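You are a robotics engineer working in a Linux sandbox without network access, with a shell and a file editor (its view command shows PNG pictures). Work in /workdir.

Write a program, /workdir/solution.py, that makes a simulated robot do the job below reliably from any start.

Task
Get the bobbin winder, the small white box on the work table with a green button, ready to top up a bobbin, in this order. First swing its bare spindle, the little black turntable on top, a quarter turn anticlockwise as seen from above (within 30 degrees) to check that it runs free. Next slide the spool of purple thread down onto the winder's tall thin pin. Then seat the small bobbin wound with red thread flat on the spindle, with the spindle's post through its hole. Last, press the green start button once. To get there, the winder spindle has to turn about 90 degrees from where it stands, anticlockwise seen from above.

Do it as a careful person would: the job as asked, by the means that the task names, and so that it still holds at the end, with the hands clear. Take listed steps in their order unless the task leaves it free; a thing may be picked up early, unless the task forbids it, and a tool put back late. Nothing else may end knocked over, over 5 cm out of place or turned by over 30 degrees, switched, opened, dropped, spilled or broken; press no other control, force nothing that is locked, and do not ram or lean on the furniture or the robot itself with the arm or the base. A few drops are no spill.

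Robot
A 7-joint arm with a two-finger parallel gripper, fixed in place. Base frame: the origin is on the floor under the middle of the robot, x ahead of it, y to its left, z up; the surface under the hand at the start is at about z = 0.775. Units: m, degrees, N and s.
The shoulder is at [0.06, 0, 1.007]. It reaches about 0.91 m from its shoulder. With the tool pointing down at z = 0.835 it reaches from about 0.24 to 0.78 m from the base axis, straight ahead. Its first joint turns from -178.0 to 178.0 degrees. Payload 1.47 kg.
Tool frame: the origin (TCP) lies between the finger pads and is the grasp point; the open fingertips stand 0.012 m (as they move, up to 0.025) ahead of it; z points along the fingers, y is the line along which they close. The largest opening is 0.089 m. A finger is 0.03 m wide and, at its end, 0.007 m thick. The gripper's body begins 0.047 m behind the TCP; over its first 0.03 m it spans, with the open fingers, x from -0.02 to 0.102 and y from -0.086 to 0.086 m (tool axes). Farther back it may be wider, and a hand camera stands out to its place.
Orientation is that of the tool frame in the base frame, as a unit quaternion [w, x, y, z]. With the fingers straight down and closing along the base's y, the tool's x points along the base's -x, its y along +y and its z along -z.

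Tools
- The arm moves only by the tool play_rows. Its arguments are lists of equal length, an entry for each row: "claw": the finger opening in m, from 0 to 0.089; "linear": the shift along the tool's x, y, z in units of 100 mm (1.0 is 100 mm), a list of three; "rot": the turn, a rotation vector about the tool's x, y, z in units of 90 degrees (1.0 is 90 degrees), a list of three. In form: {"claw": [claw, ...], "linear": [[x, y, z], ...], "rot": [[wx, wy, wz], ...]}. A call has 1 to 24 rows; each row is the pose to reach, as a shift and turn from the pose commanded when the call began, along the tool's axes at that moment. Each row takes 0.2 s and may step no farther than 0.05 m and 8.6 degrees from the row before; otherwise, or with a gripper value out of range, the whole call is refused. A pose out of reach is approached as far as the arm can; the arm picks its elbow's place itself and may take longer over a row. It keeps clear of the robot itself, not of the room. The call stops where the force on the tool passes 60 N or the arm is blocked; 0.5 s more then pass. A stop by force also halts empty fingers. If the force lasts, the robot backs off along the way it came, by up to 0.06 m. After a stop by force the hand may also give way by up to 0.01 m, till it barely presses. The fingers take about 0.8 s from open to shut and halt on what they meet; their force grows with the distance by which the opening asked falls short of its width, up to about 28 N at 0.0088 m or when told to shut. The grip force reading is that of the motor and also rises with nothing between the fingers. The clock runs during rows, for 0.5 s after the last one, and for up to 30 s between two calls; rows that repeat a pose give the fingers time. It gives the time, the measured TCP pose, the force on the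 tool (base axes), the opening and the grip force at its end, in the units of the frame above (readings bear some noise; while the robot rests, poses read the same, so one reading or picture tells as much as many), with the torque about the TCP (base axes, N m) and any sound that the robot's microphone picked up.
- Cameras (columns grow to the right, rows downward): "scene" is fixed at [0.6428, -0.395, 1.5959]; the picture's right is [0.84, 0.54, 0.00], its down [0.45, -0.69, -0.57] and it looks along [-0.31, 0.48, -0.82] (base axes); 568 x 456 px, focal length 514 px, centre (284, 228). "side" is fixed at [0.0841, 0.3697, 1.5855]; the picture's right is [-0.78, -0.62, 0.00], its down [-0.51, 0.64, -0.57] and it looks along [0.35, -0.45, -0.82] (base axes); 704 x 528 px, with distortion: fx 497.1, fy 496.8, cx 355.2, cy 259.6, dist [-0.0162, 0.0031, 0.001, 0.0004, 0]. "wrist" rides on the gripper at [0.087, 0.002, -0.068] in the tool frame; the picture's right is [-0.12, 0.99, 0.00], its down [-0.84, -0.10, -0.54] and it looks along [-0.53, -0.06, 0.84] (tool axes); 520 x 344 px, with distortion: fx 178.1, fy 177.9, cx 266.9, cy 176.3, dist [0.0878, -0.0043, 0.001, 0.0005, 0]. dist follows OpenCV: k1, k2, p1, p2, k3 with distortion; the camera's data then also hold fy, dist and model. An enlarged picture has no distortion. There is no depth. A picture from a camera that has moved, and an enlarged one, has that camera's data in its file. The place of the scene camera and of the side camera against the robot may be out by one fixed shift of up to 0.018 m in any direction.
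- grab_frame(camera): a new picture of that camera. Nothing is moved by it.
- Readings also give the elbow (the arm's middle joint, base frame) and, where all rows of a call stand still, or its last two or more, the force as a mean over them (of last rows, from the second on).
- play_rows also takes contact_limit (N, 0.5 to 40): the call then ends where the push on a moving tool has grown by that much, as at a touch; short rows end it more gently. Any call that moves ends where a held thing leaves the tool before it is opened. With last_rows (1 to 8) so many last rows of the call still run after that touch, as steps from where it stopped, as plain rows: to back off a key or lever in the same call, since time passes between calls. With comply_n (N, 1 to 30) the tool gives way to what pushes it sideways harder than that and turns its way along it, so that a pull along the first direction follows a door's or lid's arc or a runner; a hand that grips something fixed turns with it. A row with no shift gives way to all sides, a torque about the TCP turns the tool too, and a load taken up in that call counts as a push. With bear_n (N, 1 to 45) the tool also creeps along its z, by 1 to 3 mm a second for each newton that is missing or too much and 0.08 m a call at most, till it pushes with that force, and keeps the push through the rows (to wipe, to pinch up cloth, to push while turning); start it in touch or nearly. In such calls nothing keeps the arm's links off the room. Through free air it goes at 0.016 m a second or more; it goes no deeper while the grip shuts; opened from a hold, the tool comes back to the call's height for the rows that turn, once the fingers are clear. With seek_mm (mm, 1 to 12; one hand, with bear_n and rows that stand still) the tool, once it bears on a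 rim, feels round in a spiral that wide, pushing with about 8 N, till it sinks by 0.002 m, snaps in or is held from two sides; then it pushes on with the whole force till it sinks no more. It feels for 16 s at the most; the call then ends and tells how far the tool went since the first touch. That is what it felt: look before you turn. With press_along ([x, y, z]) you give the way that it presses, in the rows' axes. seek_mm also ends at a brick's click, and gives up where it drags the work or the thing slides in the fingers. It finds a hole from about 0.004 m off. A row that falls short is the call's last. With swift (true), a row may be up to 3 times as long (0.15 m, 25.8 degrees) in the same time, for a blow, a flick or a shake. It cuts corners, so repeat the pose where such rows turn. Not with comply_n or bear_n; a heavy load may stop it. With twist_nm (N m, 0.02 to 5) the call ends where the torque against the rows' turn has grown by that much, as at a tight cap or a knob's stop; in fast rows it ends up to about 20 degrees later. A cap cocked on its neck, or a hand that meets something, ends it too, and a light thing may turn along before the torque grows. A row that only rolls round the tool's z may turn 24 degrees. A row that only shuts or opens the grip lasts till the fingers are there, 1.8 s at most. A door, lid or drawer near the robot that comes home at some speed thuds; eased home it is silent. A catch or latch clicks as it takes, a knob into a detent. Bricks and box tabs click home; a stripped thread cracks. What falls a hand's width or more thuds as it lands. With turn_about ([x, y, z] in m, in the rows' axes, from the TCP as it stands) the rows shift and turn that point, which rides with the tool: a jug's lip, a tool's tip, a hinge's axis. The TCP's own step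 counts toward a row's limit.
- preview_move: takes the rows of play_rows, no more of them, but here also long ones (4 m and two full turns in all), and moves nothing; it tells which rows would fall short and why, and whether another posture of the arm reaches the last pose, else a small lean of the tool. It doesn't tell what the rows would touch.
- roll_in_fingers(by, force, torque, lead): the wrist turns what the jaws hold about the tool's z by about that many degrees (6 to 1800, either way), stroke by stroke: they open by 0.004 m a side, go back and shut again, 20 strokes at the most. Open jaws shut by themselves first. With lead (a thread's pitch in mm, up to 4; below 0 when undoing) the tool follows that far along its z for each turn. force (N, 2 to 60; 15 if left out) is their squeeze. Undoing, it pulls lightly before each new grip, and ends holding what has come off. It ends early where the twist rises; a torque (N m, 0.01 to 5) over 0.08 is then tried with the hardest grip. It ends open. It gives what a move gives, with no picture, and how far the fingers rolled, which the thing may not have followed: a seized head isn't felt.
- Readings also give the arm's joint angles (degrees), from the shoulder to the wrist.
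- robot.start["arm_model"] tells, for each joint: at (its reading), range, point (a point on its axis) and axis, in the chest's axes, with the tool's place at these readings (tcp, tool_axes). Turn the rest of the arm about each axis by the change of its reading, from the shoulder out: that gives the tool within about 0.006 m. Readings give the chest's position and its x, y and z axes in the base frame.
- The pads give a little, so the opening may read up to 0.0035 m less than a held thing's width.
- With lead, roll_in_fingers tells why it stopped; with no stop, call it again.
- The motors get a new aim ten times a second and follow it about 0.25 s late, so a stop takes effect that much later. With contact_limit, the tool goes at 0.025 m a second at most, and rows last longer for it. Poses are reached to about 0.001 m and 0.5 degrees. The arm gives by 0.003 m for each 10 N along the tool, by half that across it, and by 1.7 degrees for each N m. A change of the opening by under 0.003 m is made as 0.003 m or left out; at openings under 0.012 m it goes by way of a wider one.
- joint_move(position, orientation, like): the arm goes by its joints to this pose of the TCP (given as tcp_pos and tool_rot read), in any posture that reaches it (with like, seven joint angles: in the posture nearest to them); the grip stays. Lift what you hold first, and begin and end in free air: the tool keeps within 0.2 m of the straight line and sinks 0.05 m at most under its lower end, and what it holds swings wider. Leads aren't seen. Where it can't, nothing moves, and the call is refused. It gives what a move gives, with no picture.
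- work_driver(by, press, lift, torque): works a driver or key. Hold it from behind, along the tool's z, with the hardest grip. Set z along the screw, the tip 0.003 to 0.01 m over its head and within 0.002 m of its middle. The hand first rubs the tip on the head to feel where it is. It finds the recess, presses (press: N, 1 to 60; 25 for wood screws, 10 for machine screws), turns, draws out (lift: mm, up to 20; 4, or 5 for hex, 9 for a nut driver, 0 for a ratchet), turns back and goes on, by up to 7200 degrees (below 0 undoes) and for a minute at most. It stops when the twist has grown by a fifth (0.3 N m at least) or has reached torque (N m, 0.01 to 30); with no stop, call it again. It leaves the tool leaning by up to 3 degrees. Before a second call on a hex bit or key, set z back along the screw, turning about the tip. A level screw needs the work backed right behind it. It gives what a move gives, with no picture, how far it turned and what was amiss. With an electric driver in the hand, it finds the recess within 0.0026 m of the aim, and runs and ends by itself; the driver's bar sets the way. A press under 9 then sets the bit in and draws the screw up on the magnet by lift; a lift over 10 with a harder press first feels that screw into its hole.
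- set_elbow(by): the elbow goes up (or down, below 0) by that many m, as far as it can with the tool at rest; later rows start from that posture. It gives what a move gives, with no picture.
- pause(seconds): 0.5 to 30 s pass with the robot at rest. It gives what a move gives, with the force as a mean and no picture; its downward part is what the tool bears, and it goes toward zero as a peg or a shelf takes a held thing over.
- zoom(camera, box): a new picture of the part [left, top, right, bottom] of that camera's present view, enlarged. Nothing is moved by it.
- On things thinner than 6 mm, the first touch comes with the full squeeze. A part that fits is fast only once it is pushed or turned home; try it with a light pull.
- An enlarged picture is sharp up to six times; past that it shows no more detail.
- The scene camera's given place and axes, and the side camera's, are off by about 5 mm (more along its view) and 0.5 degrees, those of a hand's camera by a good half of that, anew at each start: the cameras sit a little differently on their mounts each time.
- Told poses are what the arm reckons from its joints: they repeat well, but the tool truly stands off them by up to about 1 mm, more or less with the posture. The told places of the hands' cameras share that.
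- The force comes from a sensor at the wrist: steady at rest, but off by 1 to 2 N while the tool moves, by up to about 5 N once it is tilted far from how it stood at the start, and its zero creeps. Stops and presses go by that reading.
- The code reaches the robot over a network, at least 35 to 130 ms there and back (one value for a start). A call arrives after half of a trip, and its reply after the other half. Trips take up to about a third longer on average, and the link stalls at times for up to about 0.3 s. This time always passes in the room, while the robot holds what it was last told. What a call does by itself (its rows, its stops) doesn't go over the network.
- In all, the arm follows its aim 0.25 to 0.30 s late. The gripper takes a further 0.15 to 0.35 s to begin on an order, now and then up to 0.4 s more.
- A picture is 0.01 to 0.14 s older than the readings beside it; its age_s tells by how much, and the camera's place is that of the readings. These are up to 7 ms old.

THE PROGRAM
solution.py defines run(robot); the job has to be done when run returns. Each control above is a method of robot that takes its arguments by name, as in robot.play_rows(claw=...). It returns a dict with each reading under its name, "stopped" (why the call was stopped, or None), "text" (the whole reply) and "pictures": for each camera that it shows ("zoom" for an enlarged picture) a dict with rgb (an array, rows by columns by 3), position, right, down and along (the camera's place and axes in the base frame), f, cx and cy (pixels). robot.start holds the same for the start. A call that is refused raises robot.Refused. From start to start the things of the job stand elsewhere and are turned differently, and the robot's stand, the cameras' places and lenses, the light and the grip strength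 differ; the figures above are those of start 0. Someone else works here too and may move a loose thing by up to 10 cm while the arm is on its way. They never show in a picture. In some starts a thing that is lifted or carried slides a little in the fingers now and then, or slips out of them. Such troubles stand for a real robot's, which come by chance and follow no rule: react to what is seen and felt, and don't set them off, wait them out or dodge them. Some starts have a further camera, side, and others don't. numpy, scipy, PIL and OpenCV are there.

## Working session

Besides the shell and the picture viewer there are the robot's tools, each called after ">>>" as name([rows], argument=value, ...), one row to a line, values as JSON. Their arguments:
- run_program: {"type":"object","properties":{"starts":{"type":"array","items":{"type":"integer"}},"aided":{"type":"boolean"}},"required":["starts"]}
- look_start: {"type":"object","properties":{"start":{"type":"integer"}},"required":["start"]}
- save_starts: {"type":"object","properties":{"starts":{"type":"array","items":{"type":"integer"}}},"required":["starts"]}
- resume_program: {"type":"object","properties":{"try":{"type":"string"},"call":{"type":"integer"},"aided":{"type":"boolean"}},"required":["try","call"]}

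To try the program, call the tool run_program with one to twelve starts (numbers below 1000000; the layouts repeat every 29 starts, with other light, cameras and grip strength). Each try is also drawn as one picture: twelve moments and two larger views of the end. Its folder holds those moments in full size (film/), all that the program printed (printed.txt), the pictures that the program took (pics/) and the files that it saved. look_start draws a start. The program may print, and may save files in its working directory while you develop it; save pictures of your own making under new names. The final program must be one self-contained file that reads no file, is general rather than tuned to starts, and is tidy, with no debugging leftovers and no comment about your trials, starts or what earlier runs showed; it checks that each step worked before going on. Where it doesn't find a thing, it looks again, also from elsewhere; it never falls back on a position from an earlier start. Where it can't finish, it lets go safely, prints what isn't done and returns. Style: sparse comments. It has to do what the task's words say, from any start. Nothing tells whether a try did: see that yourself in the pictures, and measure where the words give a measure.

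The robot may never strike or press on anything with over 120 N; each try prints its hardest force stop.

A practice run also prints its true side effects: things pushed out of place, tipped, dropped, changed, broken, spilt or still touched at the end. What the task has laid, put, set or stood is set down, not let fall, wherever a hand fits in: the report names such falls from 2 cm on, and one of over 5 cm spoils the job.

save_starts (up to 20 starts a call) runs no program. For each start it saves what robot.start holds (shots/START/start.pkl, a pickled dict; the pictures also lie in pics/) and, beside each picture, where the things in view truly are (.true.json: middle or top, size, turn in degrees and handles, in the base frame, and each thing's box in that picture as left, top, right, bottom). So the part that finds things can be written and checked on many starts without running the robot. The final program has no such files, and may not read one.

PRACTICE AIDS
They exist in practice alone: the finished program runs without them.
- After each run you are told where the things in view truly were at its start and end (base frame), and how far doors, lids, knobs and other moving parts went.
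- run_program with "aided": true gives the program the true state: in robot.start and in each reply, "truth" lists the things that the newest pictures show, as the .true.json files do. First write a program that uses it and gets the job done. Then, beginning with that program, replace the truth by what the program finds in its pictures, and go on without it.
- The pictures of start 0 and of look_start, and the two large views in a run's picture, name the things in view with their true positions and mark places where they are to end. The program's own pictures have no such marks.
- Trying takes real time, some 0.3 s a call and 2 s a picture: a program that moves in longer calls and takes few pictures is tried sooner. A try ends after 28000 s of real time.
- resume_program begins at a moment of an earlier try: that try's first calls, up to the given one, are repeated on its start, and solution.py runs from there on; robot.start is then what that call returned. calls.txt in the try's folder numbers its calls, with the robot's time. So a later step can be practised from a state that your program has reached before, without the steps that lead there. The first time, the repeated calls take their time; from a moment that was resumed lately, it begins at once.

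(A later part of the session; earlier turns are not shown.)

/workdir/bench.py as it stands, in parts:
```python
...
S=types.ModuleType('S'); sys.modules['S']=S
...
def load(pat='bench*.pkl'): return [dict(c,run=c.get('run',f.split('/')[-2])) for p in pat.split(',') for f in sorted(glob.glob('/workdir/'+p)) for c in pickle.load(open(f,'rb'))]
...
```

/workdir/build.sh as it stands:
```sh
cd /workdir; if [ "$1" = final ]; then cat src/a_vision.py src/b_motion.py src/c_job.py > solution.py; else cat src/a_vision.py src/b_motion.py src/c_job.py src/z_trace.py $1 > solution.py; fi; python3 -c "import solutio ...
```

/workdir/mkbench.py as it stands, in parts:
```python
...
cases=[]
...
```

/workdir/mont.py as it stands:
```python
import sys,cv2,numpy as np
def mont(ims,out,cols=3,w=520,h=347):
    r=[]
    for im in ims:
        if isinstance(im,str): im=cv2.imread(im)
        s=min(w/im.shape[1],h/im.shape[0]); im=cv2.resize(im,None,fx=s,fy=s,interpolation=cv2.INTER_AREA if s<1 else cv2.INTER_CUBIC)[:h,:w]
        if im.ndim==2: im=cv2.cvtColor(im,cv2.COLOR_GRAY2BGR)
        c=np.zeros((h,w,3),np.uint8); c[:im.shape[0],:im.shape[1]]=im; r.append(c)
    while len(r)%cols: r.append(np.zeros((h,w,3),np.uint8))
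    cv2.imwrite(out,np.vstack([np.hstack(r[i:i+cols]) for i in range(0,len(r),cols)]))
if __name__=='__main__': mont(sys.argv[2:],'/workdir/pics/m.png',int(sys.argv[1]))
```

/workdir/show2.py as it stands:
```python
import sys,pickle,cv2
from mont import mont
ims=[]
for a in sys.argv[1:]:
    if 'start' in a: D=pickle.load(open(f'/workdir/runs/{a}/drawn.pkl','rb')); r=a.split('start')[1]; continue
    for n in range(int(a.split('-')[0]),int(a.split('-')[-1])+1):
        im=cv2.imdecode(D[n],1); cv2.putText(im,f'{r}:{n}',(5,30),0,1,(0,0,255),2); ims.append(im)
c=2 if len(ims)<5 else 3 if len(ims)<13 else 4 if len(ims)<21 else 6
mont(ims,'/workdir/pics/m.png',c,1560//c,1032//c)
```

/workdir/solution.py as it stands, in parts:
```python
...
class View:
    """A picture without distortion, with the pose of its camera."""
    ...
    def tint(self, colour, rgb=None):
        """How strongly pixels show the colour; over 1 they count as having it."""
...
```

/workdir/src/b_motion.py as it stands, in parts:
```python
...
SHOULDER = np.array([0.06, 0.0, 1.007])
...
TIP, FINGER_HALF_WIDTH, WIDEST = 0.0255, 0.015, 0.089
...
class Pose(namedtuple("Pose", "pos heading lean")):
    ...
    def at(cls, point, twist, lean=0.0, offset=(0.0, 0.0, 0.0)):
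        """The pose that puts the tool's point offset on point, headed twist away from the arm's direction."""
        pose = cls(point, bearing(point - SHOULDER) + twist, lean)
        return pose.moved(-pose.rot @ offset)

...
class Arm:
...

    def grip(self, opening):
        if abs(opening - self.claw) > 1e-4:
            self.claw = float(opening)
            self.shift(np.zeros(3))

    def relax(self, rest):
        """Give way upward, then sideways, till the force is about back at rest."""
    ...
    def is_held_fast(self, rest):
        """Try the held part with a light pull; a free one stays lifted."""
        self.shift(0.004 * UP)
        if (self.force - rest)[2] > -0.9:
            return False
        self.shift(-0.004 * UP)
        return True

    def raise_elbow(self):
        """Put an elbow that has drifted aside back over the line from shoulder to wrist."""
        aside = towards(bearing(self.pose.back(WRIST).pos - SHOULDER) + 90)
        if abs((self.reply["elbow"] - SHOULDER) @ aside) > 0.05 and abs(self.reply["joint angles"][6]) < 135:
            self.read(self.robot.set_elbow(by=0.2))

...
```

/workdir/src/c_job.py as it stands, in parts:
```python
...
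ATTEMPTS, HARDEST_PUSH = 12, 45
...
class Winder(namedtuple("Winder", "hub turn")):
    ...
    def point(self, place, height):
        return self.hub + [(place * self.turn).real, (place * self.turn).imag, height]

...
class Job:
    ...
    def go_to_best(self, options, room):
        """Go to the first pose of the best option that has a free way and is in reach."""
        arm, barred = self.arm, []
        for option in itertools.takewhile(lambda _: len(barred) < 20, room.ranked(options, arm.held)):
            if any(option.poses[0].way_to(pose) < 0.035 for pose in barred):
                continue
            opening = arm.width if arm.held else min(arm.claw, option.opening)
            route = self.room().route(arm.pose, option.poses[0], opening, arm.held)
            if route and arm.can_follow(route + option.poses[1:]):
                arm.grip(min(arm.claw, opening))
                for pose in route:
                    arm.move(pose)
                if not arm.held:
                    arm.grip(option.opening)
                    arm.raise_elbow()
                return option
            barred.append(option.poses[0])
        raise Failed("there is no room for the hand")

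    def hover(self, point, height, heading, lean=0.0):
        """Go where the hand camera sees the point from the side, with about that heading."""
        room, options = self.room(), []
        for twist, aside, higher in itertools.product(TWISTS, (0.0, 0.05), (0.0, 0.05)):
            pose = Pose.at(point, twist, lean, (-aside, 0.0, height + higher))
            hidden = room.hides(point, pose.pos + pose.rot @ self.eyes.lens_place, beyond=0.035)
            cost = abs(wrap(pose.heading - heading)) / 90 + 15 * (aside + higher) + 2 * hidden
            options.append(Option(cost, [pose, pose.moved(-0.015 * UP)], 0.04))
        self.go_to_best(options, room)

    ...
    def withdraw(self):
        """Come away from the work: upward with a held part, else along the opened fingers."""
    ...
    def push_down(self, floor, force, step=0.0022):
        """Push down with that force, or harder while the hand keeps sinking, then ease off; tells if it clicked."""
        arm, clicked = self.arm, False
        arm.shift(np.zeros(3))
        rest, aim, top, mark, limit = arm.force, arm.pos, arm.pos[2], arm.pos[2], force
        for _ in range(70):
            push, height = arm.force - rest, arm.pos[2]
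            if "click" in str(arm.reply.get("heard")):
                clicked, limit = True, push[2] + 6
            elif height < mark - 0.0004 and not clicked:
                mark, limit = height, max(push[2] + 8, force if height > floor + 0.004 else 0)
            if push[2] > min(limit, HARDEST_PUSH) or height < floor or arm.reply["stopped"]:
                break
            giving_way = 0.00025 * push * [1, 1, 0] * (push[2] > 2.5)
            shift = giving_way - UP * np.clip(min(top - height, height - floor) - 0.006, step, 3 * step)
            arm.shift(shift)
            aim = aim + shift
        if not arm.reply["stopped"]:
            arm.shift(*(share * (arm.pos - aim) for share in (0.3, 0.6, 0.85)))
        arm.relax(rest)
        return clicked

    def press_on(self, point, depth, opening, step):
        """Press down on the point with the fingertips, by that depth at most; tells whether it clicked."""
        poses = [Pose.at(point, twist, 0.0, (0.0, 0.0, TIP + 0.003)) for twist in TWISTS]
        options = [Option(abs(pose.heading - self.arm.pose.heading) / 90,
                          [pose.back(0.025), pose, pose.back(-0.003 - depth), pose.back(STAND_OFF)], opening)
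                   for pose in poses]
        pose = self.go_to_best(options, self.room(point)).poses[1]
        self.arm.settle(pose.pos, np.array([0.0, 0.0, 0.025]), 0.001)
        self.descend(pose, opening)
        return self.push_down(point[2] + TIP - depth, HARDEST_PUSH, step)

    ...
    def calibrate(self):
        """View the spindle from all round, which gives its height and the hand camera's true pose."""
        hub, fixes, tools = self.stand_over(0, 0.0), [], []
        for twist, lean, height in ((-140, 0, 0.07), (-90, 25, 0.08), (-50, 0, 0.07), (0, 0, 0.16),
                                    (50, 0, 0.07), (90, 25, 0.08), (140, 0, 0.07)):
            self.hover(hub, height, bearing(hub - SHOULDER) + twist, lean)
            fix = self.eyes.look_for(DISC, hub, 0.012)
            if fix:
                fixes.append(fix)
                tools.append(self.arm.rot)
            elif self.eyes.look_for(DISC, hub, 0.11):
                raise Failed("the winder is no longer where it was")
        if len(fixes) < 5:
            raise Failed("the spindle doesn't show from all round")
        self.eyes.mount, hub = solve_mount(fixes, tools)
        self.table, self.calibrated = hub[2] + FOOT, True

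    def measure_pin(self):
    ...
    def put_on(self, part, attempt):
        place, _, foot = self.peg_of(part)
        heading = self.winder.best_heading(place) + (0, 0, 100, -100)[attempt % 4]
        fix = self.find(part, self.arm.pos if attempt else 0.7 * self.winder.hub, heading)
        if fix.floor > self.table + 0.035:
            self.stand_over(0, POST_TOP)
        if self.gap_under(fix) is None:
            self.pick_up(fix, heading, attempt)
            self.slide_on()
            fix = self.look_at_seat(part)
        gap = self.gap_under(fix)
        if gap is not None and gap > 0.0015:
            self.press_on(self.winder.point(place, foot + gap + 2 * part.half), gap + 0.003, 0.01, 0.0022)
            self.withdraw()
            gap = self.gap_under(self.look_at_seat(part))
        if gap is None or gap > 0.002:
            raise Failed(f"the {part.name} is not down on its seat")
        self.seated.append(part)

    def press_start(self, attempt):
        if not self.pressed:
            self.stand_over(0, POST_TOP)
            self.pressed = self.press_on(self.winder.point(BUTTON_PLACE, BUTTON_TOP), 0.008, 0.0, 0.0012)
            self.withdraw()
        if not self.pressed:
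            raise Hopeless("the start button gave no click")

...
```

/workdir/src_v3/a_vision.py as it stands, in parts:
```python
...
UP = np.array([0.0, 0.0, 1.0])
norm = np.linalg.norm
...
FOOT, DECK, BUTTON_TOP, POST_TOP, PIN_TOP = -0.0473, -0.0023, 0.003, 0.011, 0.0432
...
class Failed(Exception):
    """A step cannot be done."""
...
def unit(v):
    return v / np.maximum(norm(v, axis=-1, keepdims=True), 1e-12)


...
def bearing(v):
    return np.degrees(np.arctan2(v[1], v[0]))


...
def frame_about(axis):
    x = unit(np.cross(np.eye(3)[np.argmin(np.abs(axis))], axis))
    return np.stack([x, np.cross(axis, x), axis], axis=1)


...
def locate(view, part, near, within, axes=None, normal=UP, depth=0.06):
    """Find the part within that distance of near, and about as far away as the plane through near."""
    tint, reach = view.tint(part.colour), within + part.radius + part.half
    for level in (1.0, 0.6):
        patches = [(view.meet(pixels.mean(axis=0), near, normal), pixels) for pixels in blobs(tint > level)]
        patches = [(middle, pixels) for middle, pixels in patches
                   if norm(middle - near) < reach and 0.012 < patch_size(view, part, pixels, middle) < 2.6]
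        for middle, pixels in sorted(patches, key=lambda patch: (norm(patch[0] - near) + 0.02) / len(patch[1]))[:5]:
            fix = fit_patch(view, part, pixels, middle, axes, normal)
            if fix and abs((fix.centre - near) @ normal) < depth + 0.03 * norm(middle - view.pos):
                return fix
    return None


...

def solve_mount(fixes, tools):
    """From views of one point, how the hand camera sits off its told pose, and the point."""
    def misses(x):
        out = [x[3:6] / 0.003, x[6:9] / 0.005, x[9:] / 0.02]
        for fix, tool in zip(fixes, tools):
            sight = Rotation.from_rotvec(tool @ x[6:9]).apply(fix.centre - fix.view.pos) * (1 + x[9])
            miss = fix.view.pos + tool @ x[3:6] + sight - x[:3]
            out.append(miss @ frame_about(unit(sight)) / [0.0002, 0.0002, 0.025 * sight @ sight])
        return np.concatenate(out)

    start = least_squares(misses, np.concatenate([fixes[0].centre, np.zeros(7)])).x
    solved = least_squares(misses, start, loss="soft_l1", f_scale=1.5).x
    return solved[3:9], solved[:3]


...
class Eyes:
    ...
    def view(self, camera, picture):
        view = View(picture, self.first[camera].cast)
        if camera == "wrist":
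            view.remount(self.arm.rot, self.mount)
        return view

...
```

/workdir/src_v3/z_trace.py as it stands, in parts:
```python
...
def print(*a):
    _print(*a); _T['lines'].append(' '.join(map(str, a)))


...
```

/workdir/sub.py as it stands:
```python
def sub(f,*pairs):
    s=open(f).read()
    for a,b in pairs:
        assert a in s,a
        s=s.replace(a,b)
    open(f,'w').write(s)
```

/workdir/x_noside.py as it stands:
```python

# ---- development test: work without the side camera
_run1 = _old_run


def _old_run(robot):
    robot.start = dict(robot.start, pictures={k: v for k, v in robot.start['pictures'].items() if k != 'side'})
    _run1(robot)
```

View /workdir/pics/m.png

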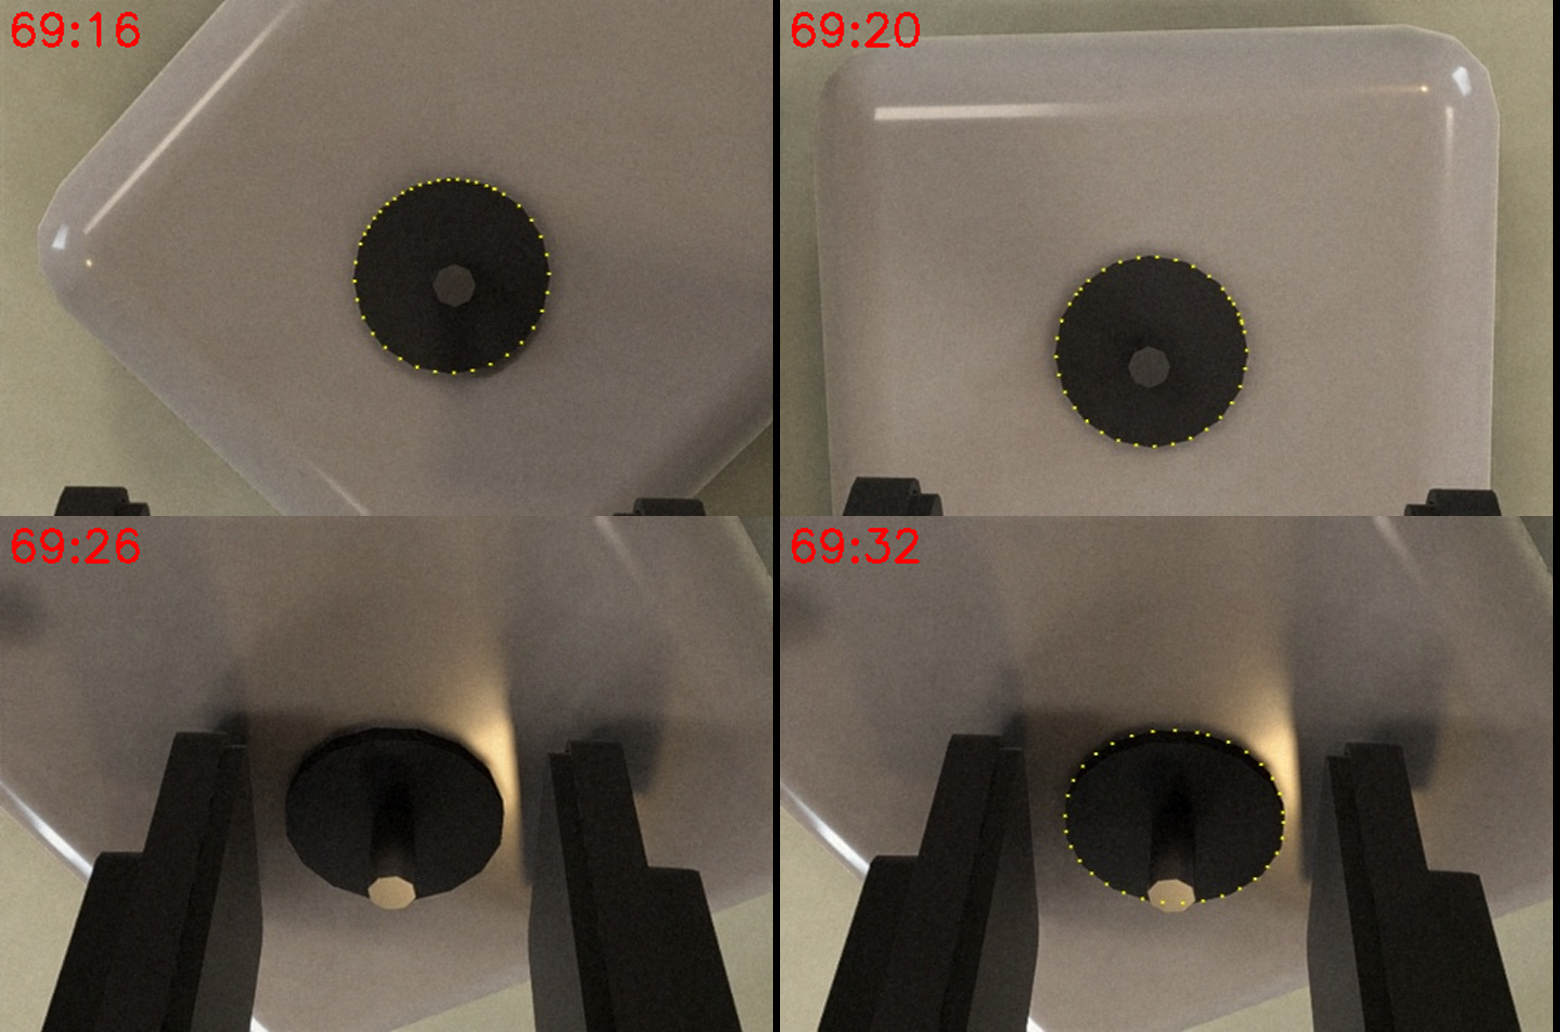

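```bash
cd /workdir && cat one.py | head -40; cat > t21.py <<'EOF'
import pickle,sys,glob,numpy as np
from scipy.spatial.transform import Rotation
np.set_printoptions(suppress=True,precision=2,linewidth=200)
for f in sorted(glob.glob('runs/02[25]*/log.pkl')):
    L=pickle.load(open(f,'rb')); st=L[-1][1]
    R0=Rotation.from_quat(np.roll(st['tool_rot'],-1)).as_matrix(); w=st['pictures']['wrist']
    lp=(np.array(w['position'])-st['tcp_pos'])@R0; al=np.array(w['along'])@R0
    out=[]
    for e in L:
        if e[0]=='view' and e[2]=='wrist':
            _,n,cam,pic,cast,mount,pos,rot=e
            d=(np.array(pic['position'])-pos-rot@lp)*1000
            if np.linalg.norm(d)>0.5: out.append((n,round(np.linalg.norm(d),1)))
    print(f,out)
L=pickle.load(open('runs/025_start69/log.pkl','rb'))
for e in L:
    if e[0]=='arm' and 42<=e[1]<=50: print(e[1],{k:e[2][k] for k in ('time','tcp_pos','tool_rot','joint angles')})
    if e[0]=='view' and 19<=e[1]<=21: print({k:v for k,v in e[3].items() if k!='rgb'})
EOF
python3 t21.py
```

```text
from bench import *
import bench
C,R=pickle.load(open('last.pkl','rb')); bench.C=C
oa=S.align; of=S.fit_patch
def al(f,sp):
    r=oa(f,sp)
    if sp>1.1: print('   start',(f.centre-T)*1000,round(f.tilt))
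    if sp==0 or not r: print('   end',r and ((r.centre-T)*1000,round(r.tilt),int(np.sign(r.axis[2])),float(round(r.match,2))))
    return r
def fp(v,p,px,mid,*a):
    print('  patch',len(px),(mid-T)*1000); return of(v,p,px,mid,*a)
S.align=al; S.fit_patch=fp
for i in map(int,sys.argv[1:]):
    c=C[i]; T=c['truth']; print(i,c['run'],c['n'],(c['near']-T)*1000,c['within']); do(i)
    v=view(c); t=v.tint(c['colour']); print('  tint max',t.max().round(2),(t>1).sum(),(t>.6).sum())
runs/022_start58/log.pkl [(7, np.float64(0.5)), (8, np.float64(0.5)), (10, np.float64(0.5)), (20, np.float64(0.5)), (22, np.float64(0.5)), (25, np.float64(0.6)), (35, np.float64(0.5)), (49, np.float64(0.6)), (50, np.float64(0.6)), (53, np.float64(0.6)), (58, np.float64(0.6)), (63, np.float64(0.6)), (67, np.float64(0.6)), (78, np.float64(0.6)), (79, np.float64(0.7)), (84, np.float64(0.5)), (96, np.float64(0.6))]
runs/022_start60/log.pkl [(18, np.float64(0.6)), (24, np.float64(0.6)), (31, np.float64(0.6)), (32, np.float64(0.6)), (34, np.float64(0.6)), (36, np.float64(0.6)), (37, np.float64(0.6)), (39, np.float64(0.6)), (40, np.float64(0.6)), (42, np.float64(0.6)), (43, np.float64(0.6)), (45, np.float64(0.6)), (47, np.float64(0.6)), (48, np.float64(0.6)), (51, np.float64(0.6)), (52, np.float64(0.6)), (65, np.float64(0.5)), (93, np.float64(0.5)), (94, np.float64(0.6)), (135, np.float64(0.5))]
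runs/022_start65/log.pkl [(3, np.float64(0.8)), (4, np.float64(0.8)), (5, np.float64(0.6)), (6, np.float64(0.7)), (9, np.float64(0.6)), (10, np.float64(0.5)), (11, np.float64(0.7)), (12, np.float64(0.8)), (13, np.float64(0.8)), (14, np.float64(0.5)), (16, np.float64(0.9)), (18, np.float64(0.6)), (20, np.float64(0.7)), (21, np.float64(0.7)), (22, np.float64(0.8)), (36, np.float64(0.8)), (37, np.float64(0.8)), (38, np.float64(0.6)), (39, np.float64(0.7)), (42, np.float64(0.5)), (45, np.float64(0.6)), (46, np.float64(0.6)), (47, np.float64(0.6)), (48, np.float64(0.6)), (49, np.float64(0.7)), (50, np.float64(0.8)), (51, np.float64(0.8)), (52, np.float64(0.8)), (53, np.float64(0.6)), (54, np.float64(0.6)), (63, np.float64(0.8)), (64, np.float64(0.7)), (68, np.float64(0.7)), (69, np.float64(0.7)), (72, np.float64(0.5)), (73, np.float64(0.5)), (79, np.float64(0.5)), (81, np.float64(0.7)), (82, np.float64(0.8)), (83, np.float64(0.9)), (85, np.float64(0.6)), (86, np.float64(0.6))]
runs/022_start68/log.pkl [(9, np.float64(0.7)), (10, np.float64(0.8)), (16, np.float64(1.0)), (25, np.float64(0.6)), (28, np.float64(0.7)), (29, np.float64(0.7)), (31, np.float64(0.7)), (32, np.float64(0.7)), (34, np.float64(0.7)), (35, np.float64(0.7)), (37, np.float64(0.7)), (41, np.float64(0.7)), (43, np.float64(0.7)), (56, np.float64(0.5)), (57, np.float64(0.6)), (58, np.float64(0.5)), (64, np.float64(0.6)), (70, np.float64(0.5)), (76, np.float64(0.5)), (80, np.float64(0.6)), (81, np.float64(0.6)), (82, np.float64(0.6)), (87, np.float64(0.5)), (92, np.float64(0.8)), (93, np.float64(0.8)), (114, np.float64(0.6)), (119, np.float64(0.6)), (120, np.float64(0.7)), (124, np.float64(0.5)), (125, np.float64(0.6)), (126, np.float64(0.7)), (127, np.float64(0.5)), (128, np.float64(0.5)), (143, np.float64(0.6)),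 (157, np.float64(0.6)), (160, np.float64(0.5)), (161, np.float64(0.5)), (183, np.float64(0.7)), (184, np.float64(0.7)), (191, np.float64(0.7)), (192, np.float64(1.4)), (194, np.float64(0.9)), (204, np.float64(0.6)), (205, np.float64(0.8)), (206, np.float64(0.6)), (207, np.float64(0.8)), (214, np.float64(0.7)), (231, np.float64(0.6)), (232, np.float64(0.7)), (233, np.float64(0.5)), (234, np.float64(0.5)), (236, np.float64(0.5)), (248, np.float64(0.5)), (251, np.float64(0.5)), (252, np.float64(0.7)), (265, np.float64(0.6)), (291, np.float64(0.6)), (292, np.float64(0.7)), (295, np.float64(0.5)), (301, np.float64(0.7)), (308, np.float64(0.6)), (309, np.float64(0.5)), (323, np.float64(0.6)), (326, np.float64(0.6)), (327, np.float64(0.7)), (329, np.float64(0.6)), (330, np.float64(0.6)), (331, np.float64(0.5)), (336, np.float64(1.0)), (339, np.float64(0.6)), (340, np.float64(0.7)), (342, np.float64(0.5)), (343, np.float64(0.6)), (344, np.float64(0.6)), (353, np.float64(0.5)), (354, np.float64(0.6)), (375, np.float64(0.5)), (389, np.float64(0.5)), (400, np.float64(0.5)), (403, np.float64(0.5)), (404, np.float64(0.7))]
runs/022_start69/log.pkl [(6, np.float64(0.6)), (15, np.float64(0.6)), (17, np.float64(0.5)), (33, np.float64(0.5)), (34, np.float64(0.5)), (39, np.float64(0.6)), (40, np.float64(0.6)), (71, np.float64(0.6)), (83, np.float64(0.6)), (136, np.float64(0.5)), (137, np.float64(0.6)), (138, np.float64(0.6)), (139, np.float64(0.6)), (151, np.float64(0.6)), (152, np.float64(0.6)), (153, np.float64(0.7)), (154, np.float64(0.7)), (157, np.float64(0.7)), (158, np.float64(0.7)), (159, np.float64(0.7)), (161, np.float64(0.7)), (162, np.float64(0.7)), (163, np.float64(0.7)), (165, np.float64(0.7)), (166, np.float64(0.7)), (167, np.float64(0.7)), (170, np.float64(0.7)), (171, np.float64(0.7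)), (172, np.float64(0.7)), (178, np.float64(0.7)), (179, np.float64(0.7)), (180, np.float64(0.7)), (181, np.float64(0.7)), (189, np.float64(0.7)), (190, np.float64(0.7)), (191, np.float64(0.6)), (192, np.float64(0.5)), (193, np.float64(0.5)), (194, np.float64(0.6)), (197, np.float64(0.5)), (198, np.float64(0.5)), (203, np.float64(1.9)), (210, np.float64(0.6)), (211, np.float64(0.6)), (220, np.float64(0.5)), (221, np.float64(0.6)), (239, np.float64(0.5)), (246, np.float64(0.6)), (253, np.float64(0.6)), (254, np.float64(0.6)), (260, np.float64(0.5)), (269, np.float64(0.6)), (278, np.float64(0.8)), (279, np.float64(0.5)), (281, np.float64(0.6)), (285, np.float64(0.6)), (286, np.float64(0.6)), (297, np.float64(0.7)), (298, np.float64(0.7)), (299, np.float64(0.7)), (301, np.float64(0.7)), (302, np.float64(0.7)), (303, np.float64(0.7)), (305, np.float64(0.7)), (306, np.float64(0.7)), (307, np.float64(0.7)), (308, np.float64(0.7)), (317, np.float64(0.7)), (318, np.float64(0.7)), (319, np.float64(0.7)), (341, np.float64(0.8)), (377, np.float64(0.6)), (378, np.float64(0.6)), (388, np.float64(0.8)), (404, np.float64(0.5)), (409, np.float64(0.7)), (410, np.float64(0.7)), (431, np.float64(0.5)), (432, np.float64(0.5)), (482, np.float64(0.8)), (483, np.float64(1.2)), (508, np.float64(0.6)), (532, np.float64(0.7)), (576, np.float64(0.7)), (577, np.float64(0.7)), (585, np.float64(0.6)), (596, np.float64(0.5)), (597, np.float64(0.7)), (598, np.float64(0.7)), (599, np.float64(0.7)), (615, np.float64(0.5)), (616, np.float64(0.6)), (667, np.float64(0.6)), (668, np.float64(0.6)), (715, np.float64(0.5)), (717, np.float64(0.6)), (761, np.float64(0.6)), (762, np.float64(0.6)), (768, np.float64(0.5)), (783, np.float64(0.5)), (784, np.float64(0.6))]
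runs/022_start70/log.pkl [(11, np.float64(0.5)), (12, np.float64(0.7)), (15, np.float64(0.6)), (16, np.float64(0.5)), (17, np.float64(0.6)), (18, np.float64(1.0)), (20, np.float64(0.5)), (25, np.float64(0.6)), (28, np.float64(0.7)), (29, np.float64(0.7)), (30, np.float64(0.5)), (31, np.float64(0.6)), (32, np.float64(0.7)), (33, np.float64(0.7)), (36, np.float64(0.8)), (37, np.float64(0.9)), (47, np.float64(0.6)), (48, np.float64(0.6)), (56, np.float64(0.7)), (68, np.float64(0.5)), (69, np.float64(0.6)), (74, np.float64(0.6)), (75, np.float64(0.6)), (79, np.float64(0.7)), (80, np.float64(0.6)), (81, np.float64(0.8)), (86, np.float64(0.6))]
runs/022_start71/log.pkl [(5, np.float64(0.6)), (6, np.float64(0.6)), (7, np.float64(0.6)), (8, np.float64(0.6)), (13, np.float64(0.5)), (16, np.float64(0.5)), (21, np.float64(0.8)), (32, np.float64(0.6)), (33, np.float64(0.6)), (40, np.float64(0.5)), (45, np.float64(0.6)), (48, np.float64(0.6)), (51, np.float64(0.6)), (54, np.float64(0.5)), (55, np.float64(0.5)), (56, np.float64(0.6)), (57, np.float64(0.7)), (66, np.float64(0.6))]
runs/022_start72/log.pkl [(11, np.float64(0.5)), (12, np.float64(0.6)), (15, np.float64(0.6)), (22, np.float64(0.7)), (23, np.float64(0.6)), (33, np.float64(0.5)), (40, np.float64(0.5)), (41, np.float64(0.6)), (57, np.float64(0.5)), (58, np.float64(0.5)), (63, np.float64(0.9)), (64, np.float64(0.8)), (86, np.float64(1.2)), (147, np.float64(0.5)), (148, np.float64(0.6)), (152, np.float64(0.5)), (153, np.float64(0.5)), (155, np.float64(0.9))]
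runs/025_start60/log.pkl [(18, np.float64(0.6)), (31, np.float64(0.6)), (32, np.float64(0.6)), (34, np.float64(0.6)), (36, np.float64(0.5)), (37, np.float64(0.5)), (39, np.float64(0.6)), (40, np.float64(0.5)), (42, np.float64(0.5)), (43, np.float64(0.5)), (45, np.float64(0.5)), (47, np.float64(0.5)), (48, np.float64(0.6)), (51, np.float64(0.5)), (52, np.float64(0.5)), (62, np.float64(0.6)), (63, np.float64(0.7))]
runs/025_start68/log.pkl [(9, np.float64(0.7)), (10, np.float64(0.8)), (11, np.float64(0.5)), (14, np.float64(0.5)), (25, np.float64(0.5)), (75, np.float64(0.6)), (76, np.float64(0.6)), (83, np.float64(0.6)), (84, np.float64(0.5)), (92, np.float64(0.6)), (93, np.float64(0.6))]
runs/025_start69/log.pkl [(6, np.float64(0.5)), (7, np.float64(0.5)), (10, np.float64(0.5)), (11, np.float64(0.5)), (20, np.float64(1.9)), (23, np.float64(0.6)), (26, np.float64(0.5)), (44, np.float64(0.6)), (46, np.float64(0.5)), (48, np.float64(0.5)), (71, np.float64(0.6)), (72, np.float64(0.6))]
runs/025_start72/log.pkl [(6, np.float64(0.5)), (27, np.float64(0.8)), (63, np.float64(0.5)), (72, np.float64(0.6)), (73, np.float64(0.6)), (90, np.float64(0.6))]
runs/025_start87/log.pkl [(3, np.float64(0.7)), (4, np.float64(0.7)), (7, np.float64(0.5)), (8, np.float64(0.6)), (9, np.float64(0.6)), (10, np.float64(0.7)), (13, np.float64(0.5)), (14, np.float64(0.5)), (15, np.float64(0.6)), (17, np.float64(0.9)), (22, np.float64(0.5)), (24, np.float64(0.6)), (38, np.float64(0.7)), (39, np.float64(0.6)), (41, np.float64(0.7)), (42, np.float64(1.1)), (43, np.float64(1.0)), (44, np.float64(0.6)), (45, np.float64(0.6)), (75, np.float64(0.7)), (76, np.float64(0.7)), (83, np.float64(0.7)), (84, np.float64(0.6)), (85, np.float64(0.6)), (86, np.float64(0.5)), (87, np.float64(0.6)), (91, np.float64(0.6))]
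runs/025_start91/log.pkl [(6, np.float64(0.6)), (7, np.float64(0.6)), (26, np.float64(0.5)), (40, np.float64(0.6)), (49, np.float64(0.5))]
42 {'time': 67.7, 'tcp_pos': [0.5512, 0.4465, 0.8508], 'tool_rot': [-0.001, 0.726, 0.688, -0.002], 'joint angles': [25.5, 48.7, 27.0, 69.0, -21.6, 67.3, -34.0]}
{'position': array([0.56, 0.53, 0.91]), 'right': array([ 0.99, -0.08, -0.06]), 'down': array([-0.03, -0.82,  0.57]), 'along': array([-0.1 , -0.57, -0.82]), 'f': 873.8, 'cx': 213.5, 'cy': 219.8, 'age_s': 0.108}
45 {'time': 71.4, 'tcp_pos': [0.5744, 0.4213, 0.854], 'tool_rot': [-0.197, 0.393, 0.894, 0.09], 'joint angles': [6.4, 58.4, 45.4, 64.4, -13.2, 70.5, -92.3]}
46 {'time': 72.8, 'tcp_pos': [0.5737, 0.4225, 0.8536], 'tool_rot': [-0.198, 0.392, 0.894, 0.09], 'joint angles': [24.1, 50.5, 12.5, 64.3, 16.0, 70.9, -106.1]}
{'position': array([0.54, 0.46, 0.95]), 'right': array([ 0.74,  0.67, -0.06]), 'down': array([ 0.67, -0.72,  0.17]), 'along': array([ 0.08, -0.16, -0.98]), 'f': 917.1, 'cx': 215.4, 'cy': 243.6, 'age_s': 0.097}
49 {'time': 76.5, 'tcp_pos': [0.5524, 0.446, 0.8509], 'tool_rot': [-0.004, 0.026, 1.0, -0.003], 'joint angles': [35.2, 46.5, 11.0, 68.9, -8.6, 65.9, -130.5]}
{'position': array([0.47, 0.45, 0.92]), 'right': array([ 0.08,  0.99, -0.06]), 'down': array([ 0.82, -0.03,  0.57]), 'along': array([ 0.56, -0.1 , -0.82]), 'f': 873.8, 'cx': 209.6, 'cy': 219.8, 'age_s': 0.096}
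```

```bash
cd /workdir && cat bench.py; cat mkbench.py; cat > t22.py <<'EOF'
import pickle,sys,numpy as np,cv2
import solution as S
from mont import mont
ims=[]
for a in sys.argv[1:]:
    if 'start' in a: C=pickle.load(open(f'runs/{a}/cases.pkl','rb')); continue
    for c in C:
        if c['n']==int(a):
            v=S.View(dict(c['pic'],rgb=cv2.imdecode(c['pic']['rgb'],1)),c['cast']); t=v.tint(c['colour'])
            im=v.rgb[:,:,::-1].copy(); im[t>0.6,1]=160; im[t>1,2]=255; im[t>1.5,0]=255; ims.append(im)
mont(ims,'pics/m.png',2,700,463)
EOF
python3 t22.py 025_start69 26 32
```

```text
import pickle,numpy as np,cv2,sys,time,glob,types,os
os.environ['OMP_NUM_THREADS']='1'
from multiprocessing import Pool
np.set_printoptions(suppress=True,precision=1,linewidth=200)
S=types.ModuleType('S'); sys.modules['S']=S
exec(''.join(open(f'/workdir/src/{f}.py').read() for f in('a_vision','b_motion','c_job')),S.__dict__)
P=dict(purple=S.SPOOL,red=S.BOBBIN,dark=S.DISC,green=S.BUTTON)
def load(pat='bench*.pkl'): return [dict(c,run=c.get('run',f.split('/')[-2])) for p in pat.split(',') for f in sorted(glob.glob('/workdir/'+p)) for c in pickle.load(open(f,'rb'))]
def view(c):
    v=S.View(dict(c['pic'],rgb=cv2.imdecode(c['pic']['rgb'],1)),c['cast'])
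    if c['cam']=='wrist': v.remount(c['rot'],c['mount'])
    return v
def do(i):
    c=C[i]; v=view(c); k=c.get('kw',{}); t=time.process_time()
    if 'kw' not in c:
        if c['up']: k=dict(axes=[S.UP])
        if c['held']: k=dict(axes=[S.UP]+[c['rot']@S.Pose(None,0.,a).rot[2] for a in range(0,180,15)],normal=S.unit(v.pos-c['near']),depth=.02)
    f=S.locate(v,P[c['colour']],c['near'],c['within'],**k)
    return (f and (f.centre,f.axis,f.match)),time.process_time()-t,v.pos
def draw(c,r):
    v=view(c); im=np.clip(v.rgb[:,:,::-1]*1.3,0,255).astype(np.uint8).copy(); p=P[c['colour']]
    if r:
        fr=S.frame_about(r[1])
        for u in v.project(S.outline(p,(v.pos-r[0])@fr)[0]@fr.T+r[0]): cv2.circle(im,(int(u[0]*16),int(u[1]*16)),6,(0,255,255),-1,cv2.LINE_AA,4)
    at=r[0] if r else c['truth'] if c['truth'] is not None and np.linalg.norm(c['truth']-c['near'])<.06 else c['near']
    u=v.project(at).astype(int); h=int(v.scale(at)*1.6*np.hypot(p.radius,p.half))
    cr=im[max(0,u[1]-h):u[1]+h,max(0,u[0]-h):u[0]+h]
    return cv2.resize(cr if cr.size else im,(260,260),interpolation=cv2.INTER_CUBIC)
if __name__=='__main__':
    cv2.setNumThreads(1); C=load(sys.argv[2] if len(sys.argv)>2 else 'bench*.pkl'); sel=eval('lambda c:'+(sys.argv[1] if len(sys.argv)>1 else 'True'))
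    C=[c for c in C if sel(c)]
    with Pool(2) as p: R=p.map(do,range(len(C)),4)
    pickle.dump((C,R),open('last.pkl','wb')); os.system('python3 rep.py')
# bench cases from old-style logs
import re,pickle,glob,numpy as np,cv2,sys
sys.path.insert(0,'/workdir')
import solution as S
cases=[]
num=lambda s: np.array([float(x) for x in s.split()])/1000
for run in ['009_start1','010_start1','011_start0','011_start2','011_start10','011_start11']:
    L=pickle.load(open(f'runs/{run}/log.pkl','rb')); V={e[1]:e for e in L if e[0]=='view'}
    lines=open(f'runs/{run}/printed.txt').read().split('\n'); cs=[]
    for i,l in enumerate(lines):
        m=re.search(r'- locate #(\d+) (\w+) \[([^\]]*)\] ([\d.]+) (\[\[.*\]\] )?= (.*)',l)
        if not m: continue
        n,col,near,within,ax,res=m.groups(); n=int(n)
        f=re.search(r'Fix\(\w+ \[([^\]]*)\] tilt ([\d.]+) m([\d.]+) #\d+( err\[([^\]]*)\])?',res)
        old=num(f[1]) if f else None; truth=old-num(f[5]) if f and f[5] else None
        held=any('look_at_held' in x for x in lines[i+1:i+3]) and not any('- locate' in x for x in lines[i+1:i+2]) and col in('purple','red')
        _,_,cam,pic,cast,mount,pos,rot=V[n]
        cs.append(dict(run=run,n=n,colour=col,near=num(near),within=float(within),up=bool(ax),old=old,truth=truth,held=held,cam=cam,pic=pic,cast=cast,mount=mount,pos=pos,rot=rot))
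    for i,c in enumerate(cs):
        if c['truth'] is None and c['colour']!='green' and not c['held']:
            c['truth']=next((d['truth'] for d in cs[i:] if d['colour']==c['colour'] and d['truth'] is not None),None); c['guess']=True
    cases+=cs
pickle.dump(cases,open('bench0.pkl','wb'))
from collections import Counter
print(Counter((c['colour'],c['cam'],c['held']) for c in cases))
```

View /workdir/pics/m.png

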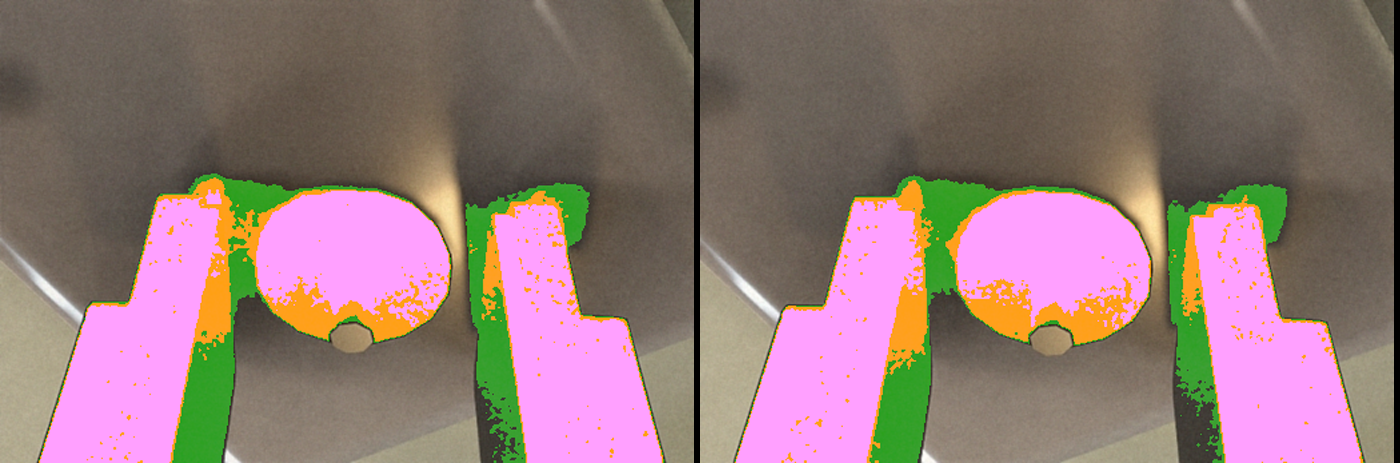

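```bash
cd /workdir && cat > e_tmp.py <<'EOF'
from sub import sub
sub('src/a_vision.py',
("for level in (1.0, 0.6):","for level in (1.0, 0.6, 1.4):"),
('''def solve_mount(fixes, tools):
    """From views of one point, how the hand camera sits off its told pose, and the point."""
    def misses(x):
        out = [x[3:6] / 0.003, x[6:9] / 0.005, x[9:] / 0.02]
        for fix, tool in zip(fixes, tools):
            sight = Rotation.from_rotvec(tool @ x[6:9]).apply(fix.centre - fix.view.pos) * (1 + x[9])
            miss = fix.view.pos + tool @ x[3:6] + sight - x[:3]
            out.append(miss @ frame_about(unit(sight)) / [0.0002, 0.0002, 0.025 * sight @ sight])
        return np.concatenate(out)

    start = least_squares(misses, np.concatenate([fixes[0].centre, np.zeros(7)])).x
    solved = least_squares(misses, start, loss="soft_l1", f_scale=1.5).x
    return solved[3:9], solved[:3]
''','''def solve_mount(fixes, tools, point):
    """How the hand camera sits off its told pose, from views of a point whose height alone is known exactly."""
    def misses(x):
        shift, turn, size, aside = np.split(x, [3, 6, 7])
        out = [shift / 0.003, turn / 0.005, size / 0.02]
        for fix, tool in zip(fixes, tools):
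            sight = Rotation.from_rotvec(tool @ turn).apply(fix.centre - fix.view.pos) * (1 + size)
            miss = fix.view.pos + tool @ shift + sight - point - [*aside, 0.0]
            out.append(miss @ frame_about(unit(sight)) / [0.0002, 0.0002, 0.025 * sight @ sight])
        return np.concatenate(out)

    start = least_squares(misses, np.zeros(9)).x
    return least_squares(misses, start, loss="soft_l1", f_scale=1.5).x[:6]
'''))
sub('src/b_motion.py',
('''    def grip(self, opening):
        if abs(opening - self.claw) > 1e-4:
            self.claw = float(opening)
            self.shift(np.zeros(3))
''','''    def hold_still(self):
        self.shift(np.zeros(3))

    def grip(self, opening):
        if abs(opening - self.claw) > 1e-4:
            self.claw = float(opening)
            self.hold_still()
'''),
("self.shift(-0.004 * UP)","self.shift(-0.005 * UP)"))
sub('src/c_job.py',
('''                    arm.raise_elbow()
                return option''','''                    arm.raise_elbow()
                arm.hold_still()
                return option'''),
("def hover(self, point, height, heading, lean=0.0):","def hover(self, point, height, heading):"),
("Pose.at(point, twist, lean, (-aside, 0.0, height + higher))","Pose.at(point, twist, 0.0, (-aside, 0.0, height + higher))"),
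('''        arm.shift(np.zeros(3))
        rest, aim''','''        arm.hold_still()
        rest, aim'''),
("mark, limit = height, max(push[2] + 8, force if height > floor + 0.004 else 0)",
 "mark, limit = height, max(push[2] + 8, force) if height > floor + 0.004 else min(push[2] + 8, limit)"),
('''        if not arm.reply["stopped"]:
            arm.shift(*(share * (arm.pos - aim) for share in (0.3, 0.6, 0.85)))
        arm.relax(rest)
''','''        lead = np.zeros(3) if arm.reply["stopped"] else aim - arm.pos
        arm.shift(-0.3 * lead, -0.6 * lead, -0.85 * lead)
        if arm.held:
            arm.relax(rest)
'''),
("def press_on(self, point, depth, opening, step):","def press_on(self, point, depth, opening=0.0, force=HARDEST_PUSH, step=0.0022):"),
("self.push_down(point[2] + TIP - depth, HARDEST_PUSH, step)","self.push_down(point[2] + TIP - depth, force, step)"),
("gap + 0.003, 0.01, 0.0022)","gap + 0.003, opening=0.01)"),
("BUTTON_TOP), 0.008, 0.0, 0.0012)","BUTTON_TOP), 0.008, step=0.0012)"),
('''        """View the spindle from all round, which gives its height and the hand camera's true pose."""''',
 '''        """View the spindle from all round and feel its height, which gives the hand camera's true pose."""'''),
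('''        for twist, lean, height in ((-140, 0, 0.07), (-90, 25, 0.08), (-50, 0, 0.07), (0, 0, 0.16),
                                    (50, 0, 0.07), (90, 25, 0.08), (140, 0, 0.07)):
            self.hover(hub, height, bearing(hub - SHOULDER) + twist, lean)
''','''        for twist, height in zip(range(-135, 136, 45), itertools.cycle((0.065, 0.15))):
            self.hover(hub, height, bearing(hub - SHOULDER) + twist)
'''),
('''        self.eyes.mount, hub = solve_mount(fixes, tools)
        self.table, self.calibrated = hub[2] + FOOT, True
''','''        hub = np.mean([fix.centre for fix in fixes], axis=0)
        self.press_on(hub + (POST_TOP + 0.01) * UP, 0.025, force=0)
        height = self.arm.pos[2] - TIP - POST_TOP
        self.withdraw()
        if height < hub[2] - 0.014:
            raise Failed("the fingers didn't meet the spindle's post")
        self.eyes.mount = solve_mount(fixes, tools, hub * [1, 1, 0] + height * UP)
        self.table, self.calibrated = height + FOOT, True
'''))
EOF
python3 e_tmp.py; bash build.sh x_noside.py; grep -n "def push_down" -A26 src/c_job.py
```

```text
1429 solution.py
127:    def push_down(self, floor, force, step=0.0022):
128-        """Push down with that force, or harder while the hand keeps sinking, then ease off; tells if it clicked."""
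129-        arm, clicked = self.arm, False
130-        arm.hold_still()
131-        rest, aim, top, mark, limit = arm.force, arm.pos, arm.pos[2], arm.pos[2], force
132-        for _ in range(70):
133-            push, height = arm.force - rest, arm.pos[2]
134-            if "click" in str(arm.reply.get("heard")):
135-                clicked, limit = True, push[2] + 6
136-            elif height < mark - 0.0004 and not clicked:
137-                mark, limit = height, max(push[2] + 8, force) if height > floor + 0.004 else min(push[2] + 8, limit)
138-            if push[2] > min(limit, HARDEST_PUSH) or height < floor or arm.reply["stopped"]:
139-                break
140-            giving_way = 0.00025 * push * [1, 1, 0] * (push[2] > 2.5)
141-            shift = giving_way - UP * np.clip(min(top - height, height - floor) - 0.006, step, 3 * step)
142-            arm.shift(shift)
143-            aim = aim + shift
144-        lead = np.zeros(3) if arm.reply["stopped"] else aim - arm.pos
145-        arm.shift(-0.3 * lead, -0.6 * lead, -0.85 * lead)
146-        if arm.held:
147-            arm.relax(rest)
148-        return clicked
149-
150-    def press_on(self, point, depth, opening=0.0, force=HARDEST_PUSH, step=0.0022):
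151-        """Press down on the point with the fingertips, by that depth at most; tells whether it clicked."""
152-        poses = [Pose.at(point, twist, 0.0, (0.0, 0.0, TIP + 0.003)) for twist in TWISTS]
153-        options = [Option(abs(pose.heading - self.arm.pose.heading) / 90,
```

```bash
cd /workdir && python3 show2.py 025_start69 14 22 025_start87 14 025_start72 91
```

```text
(no output)
```

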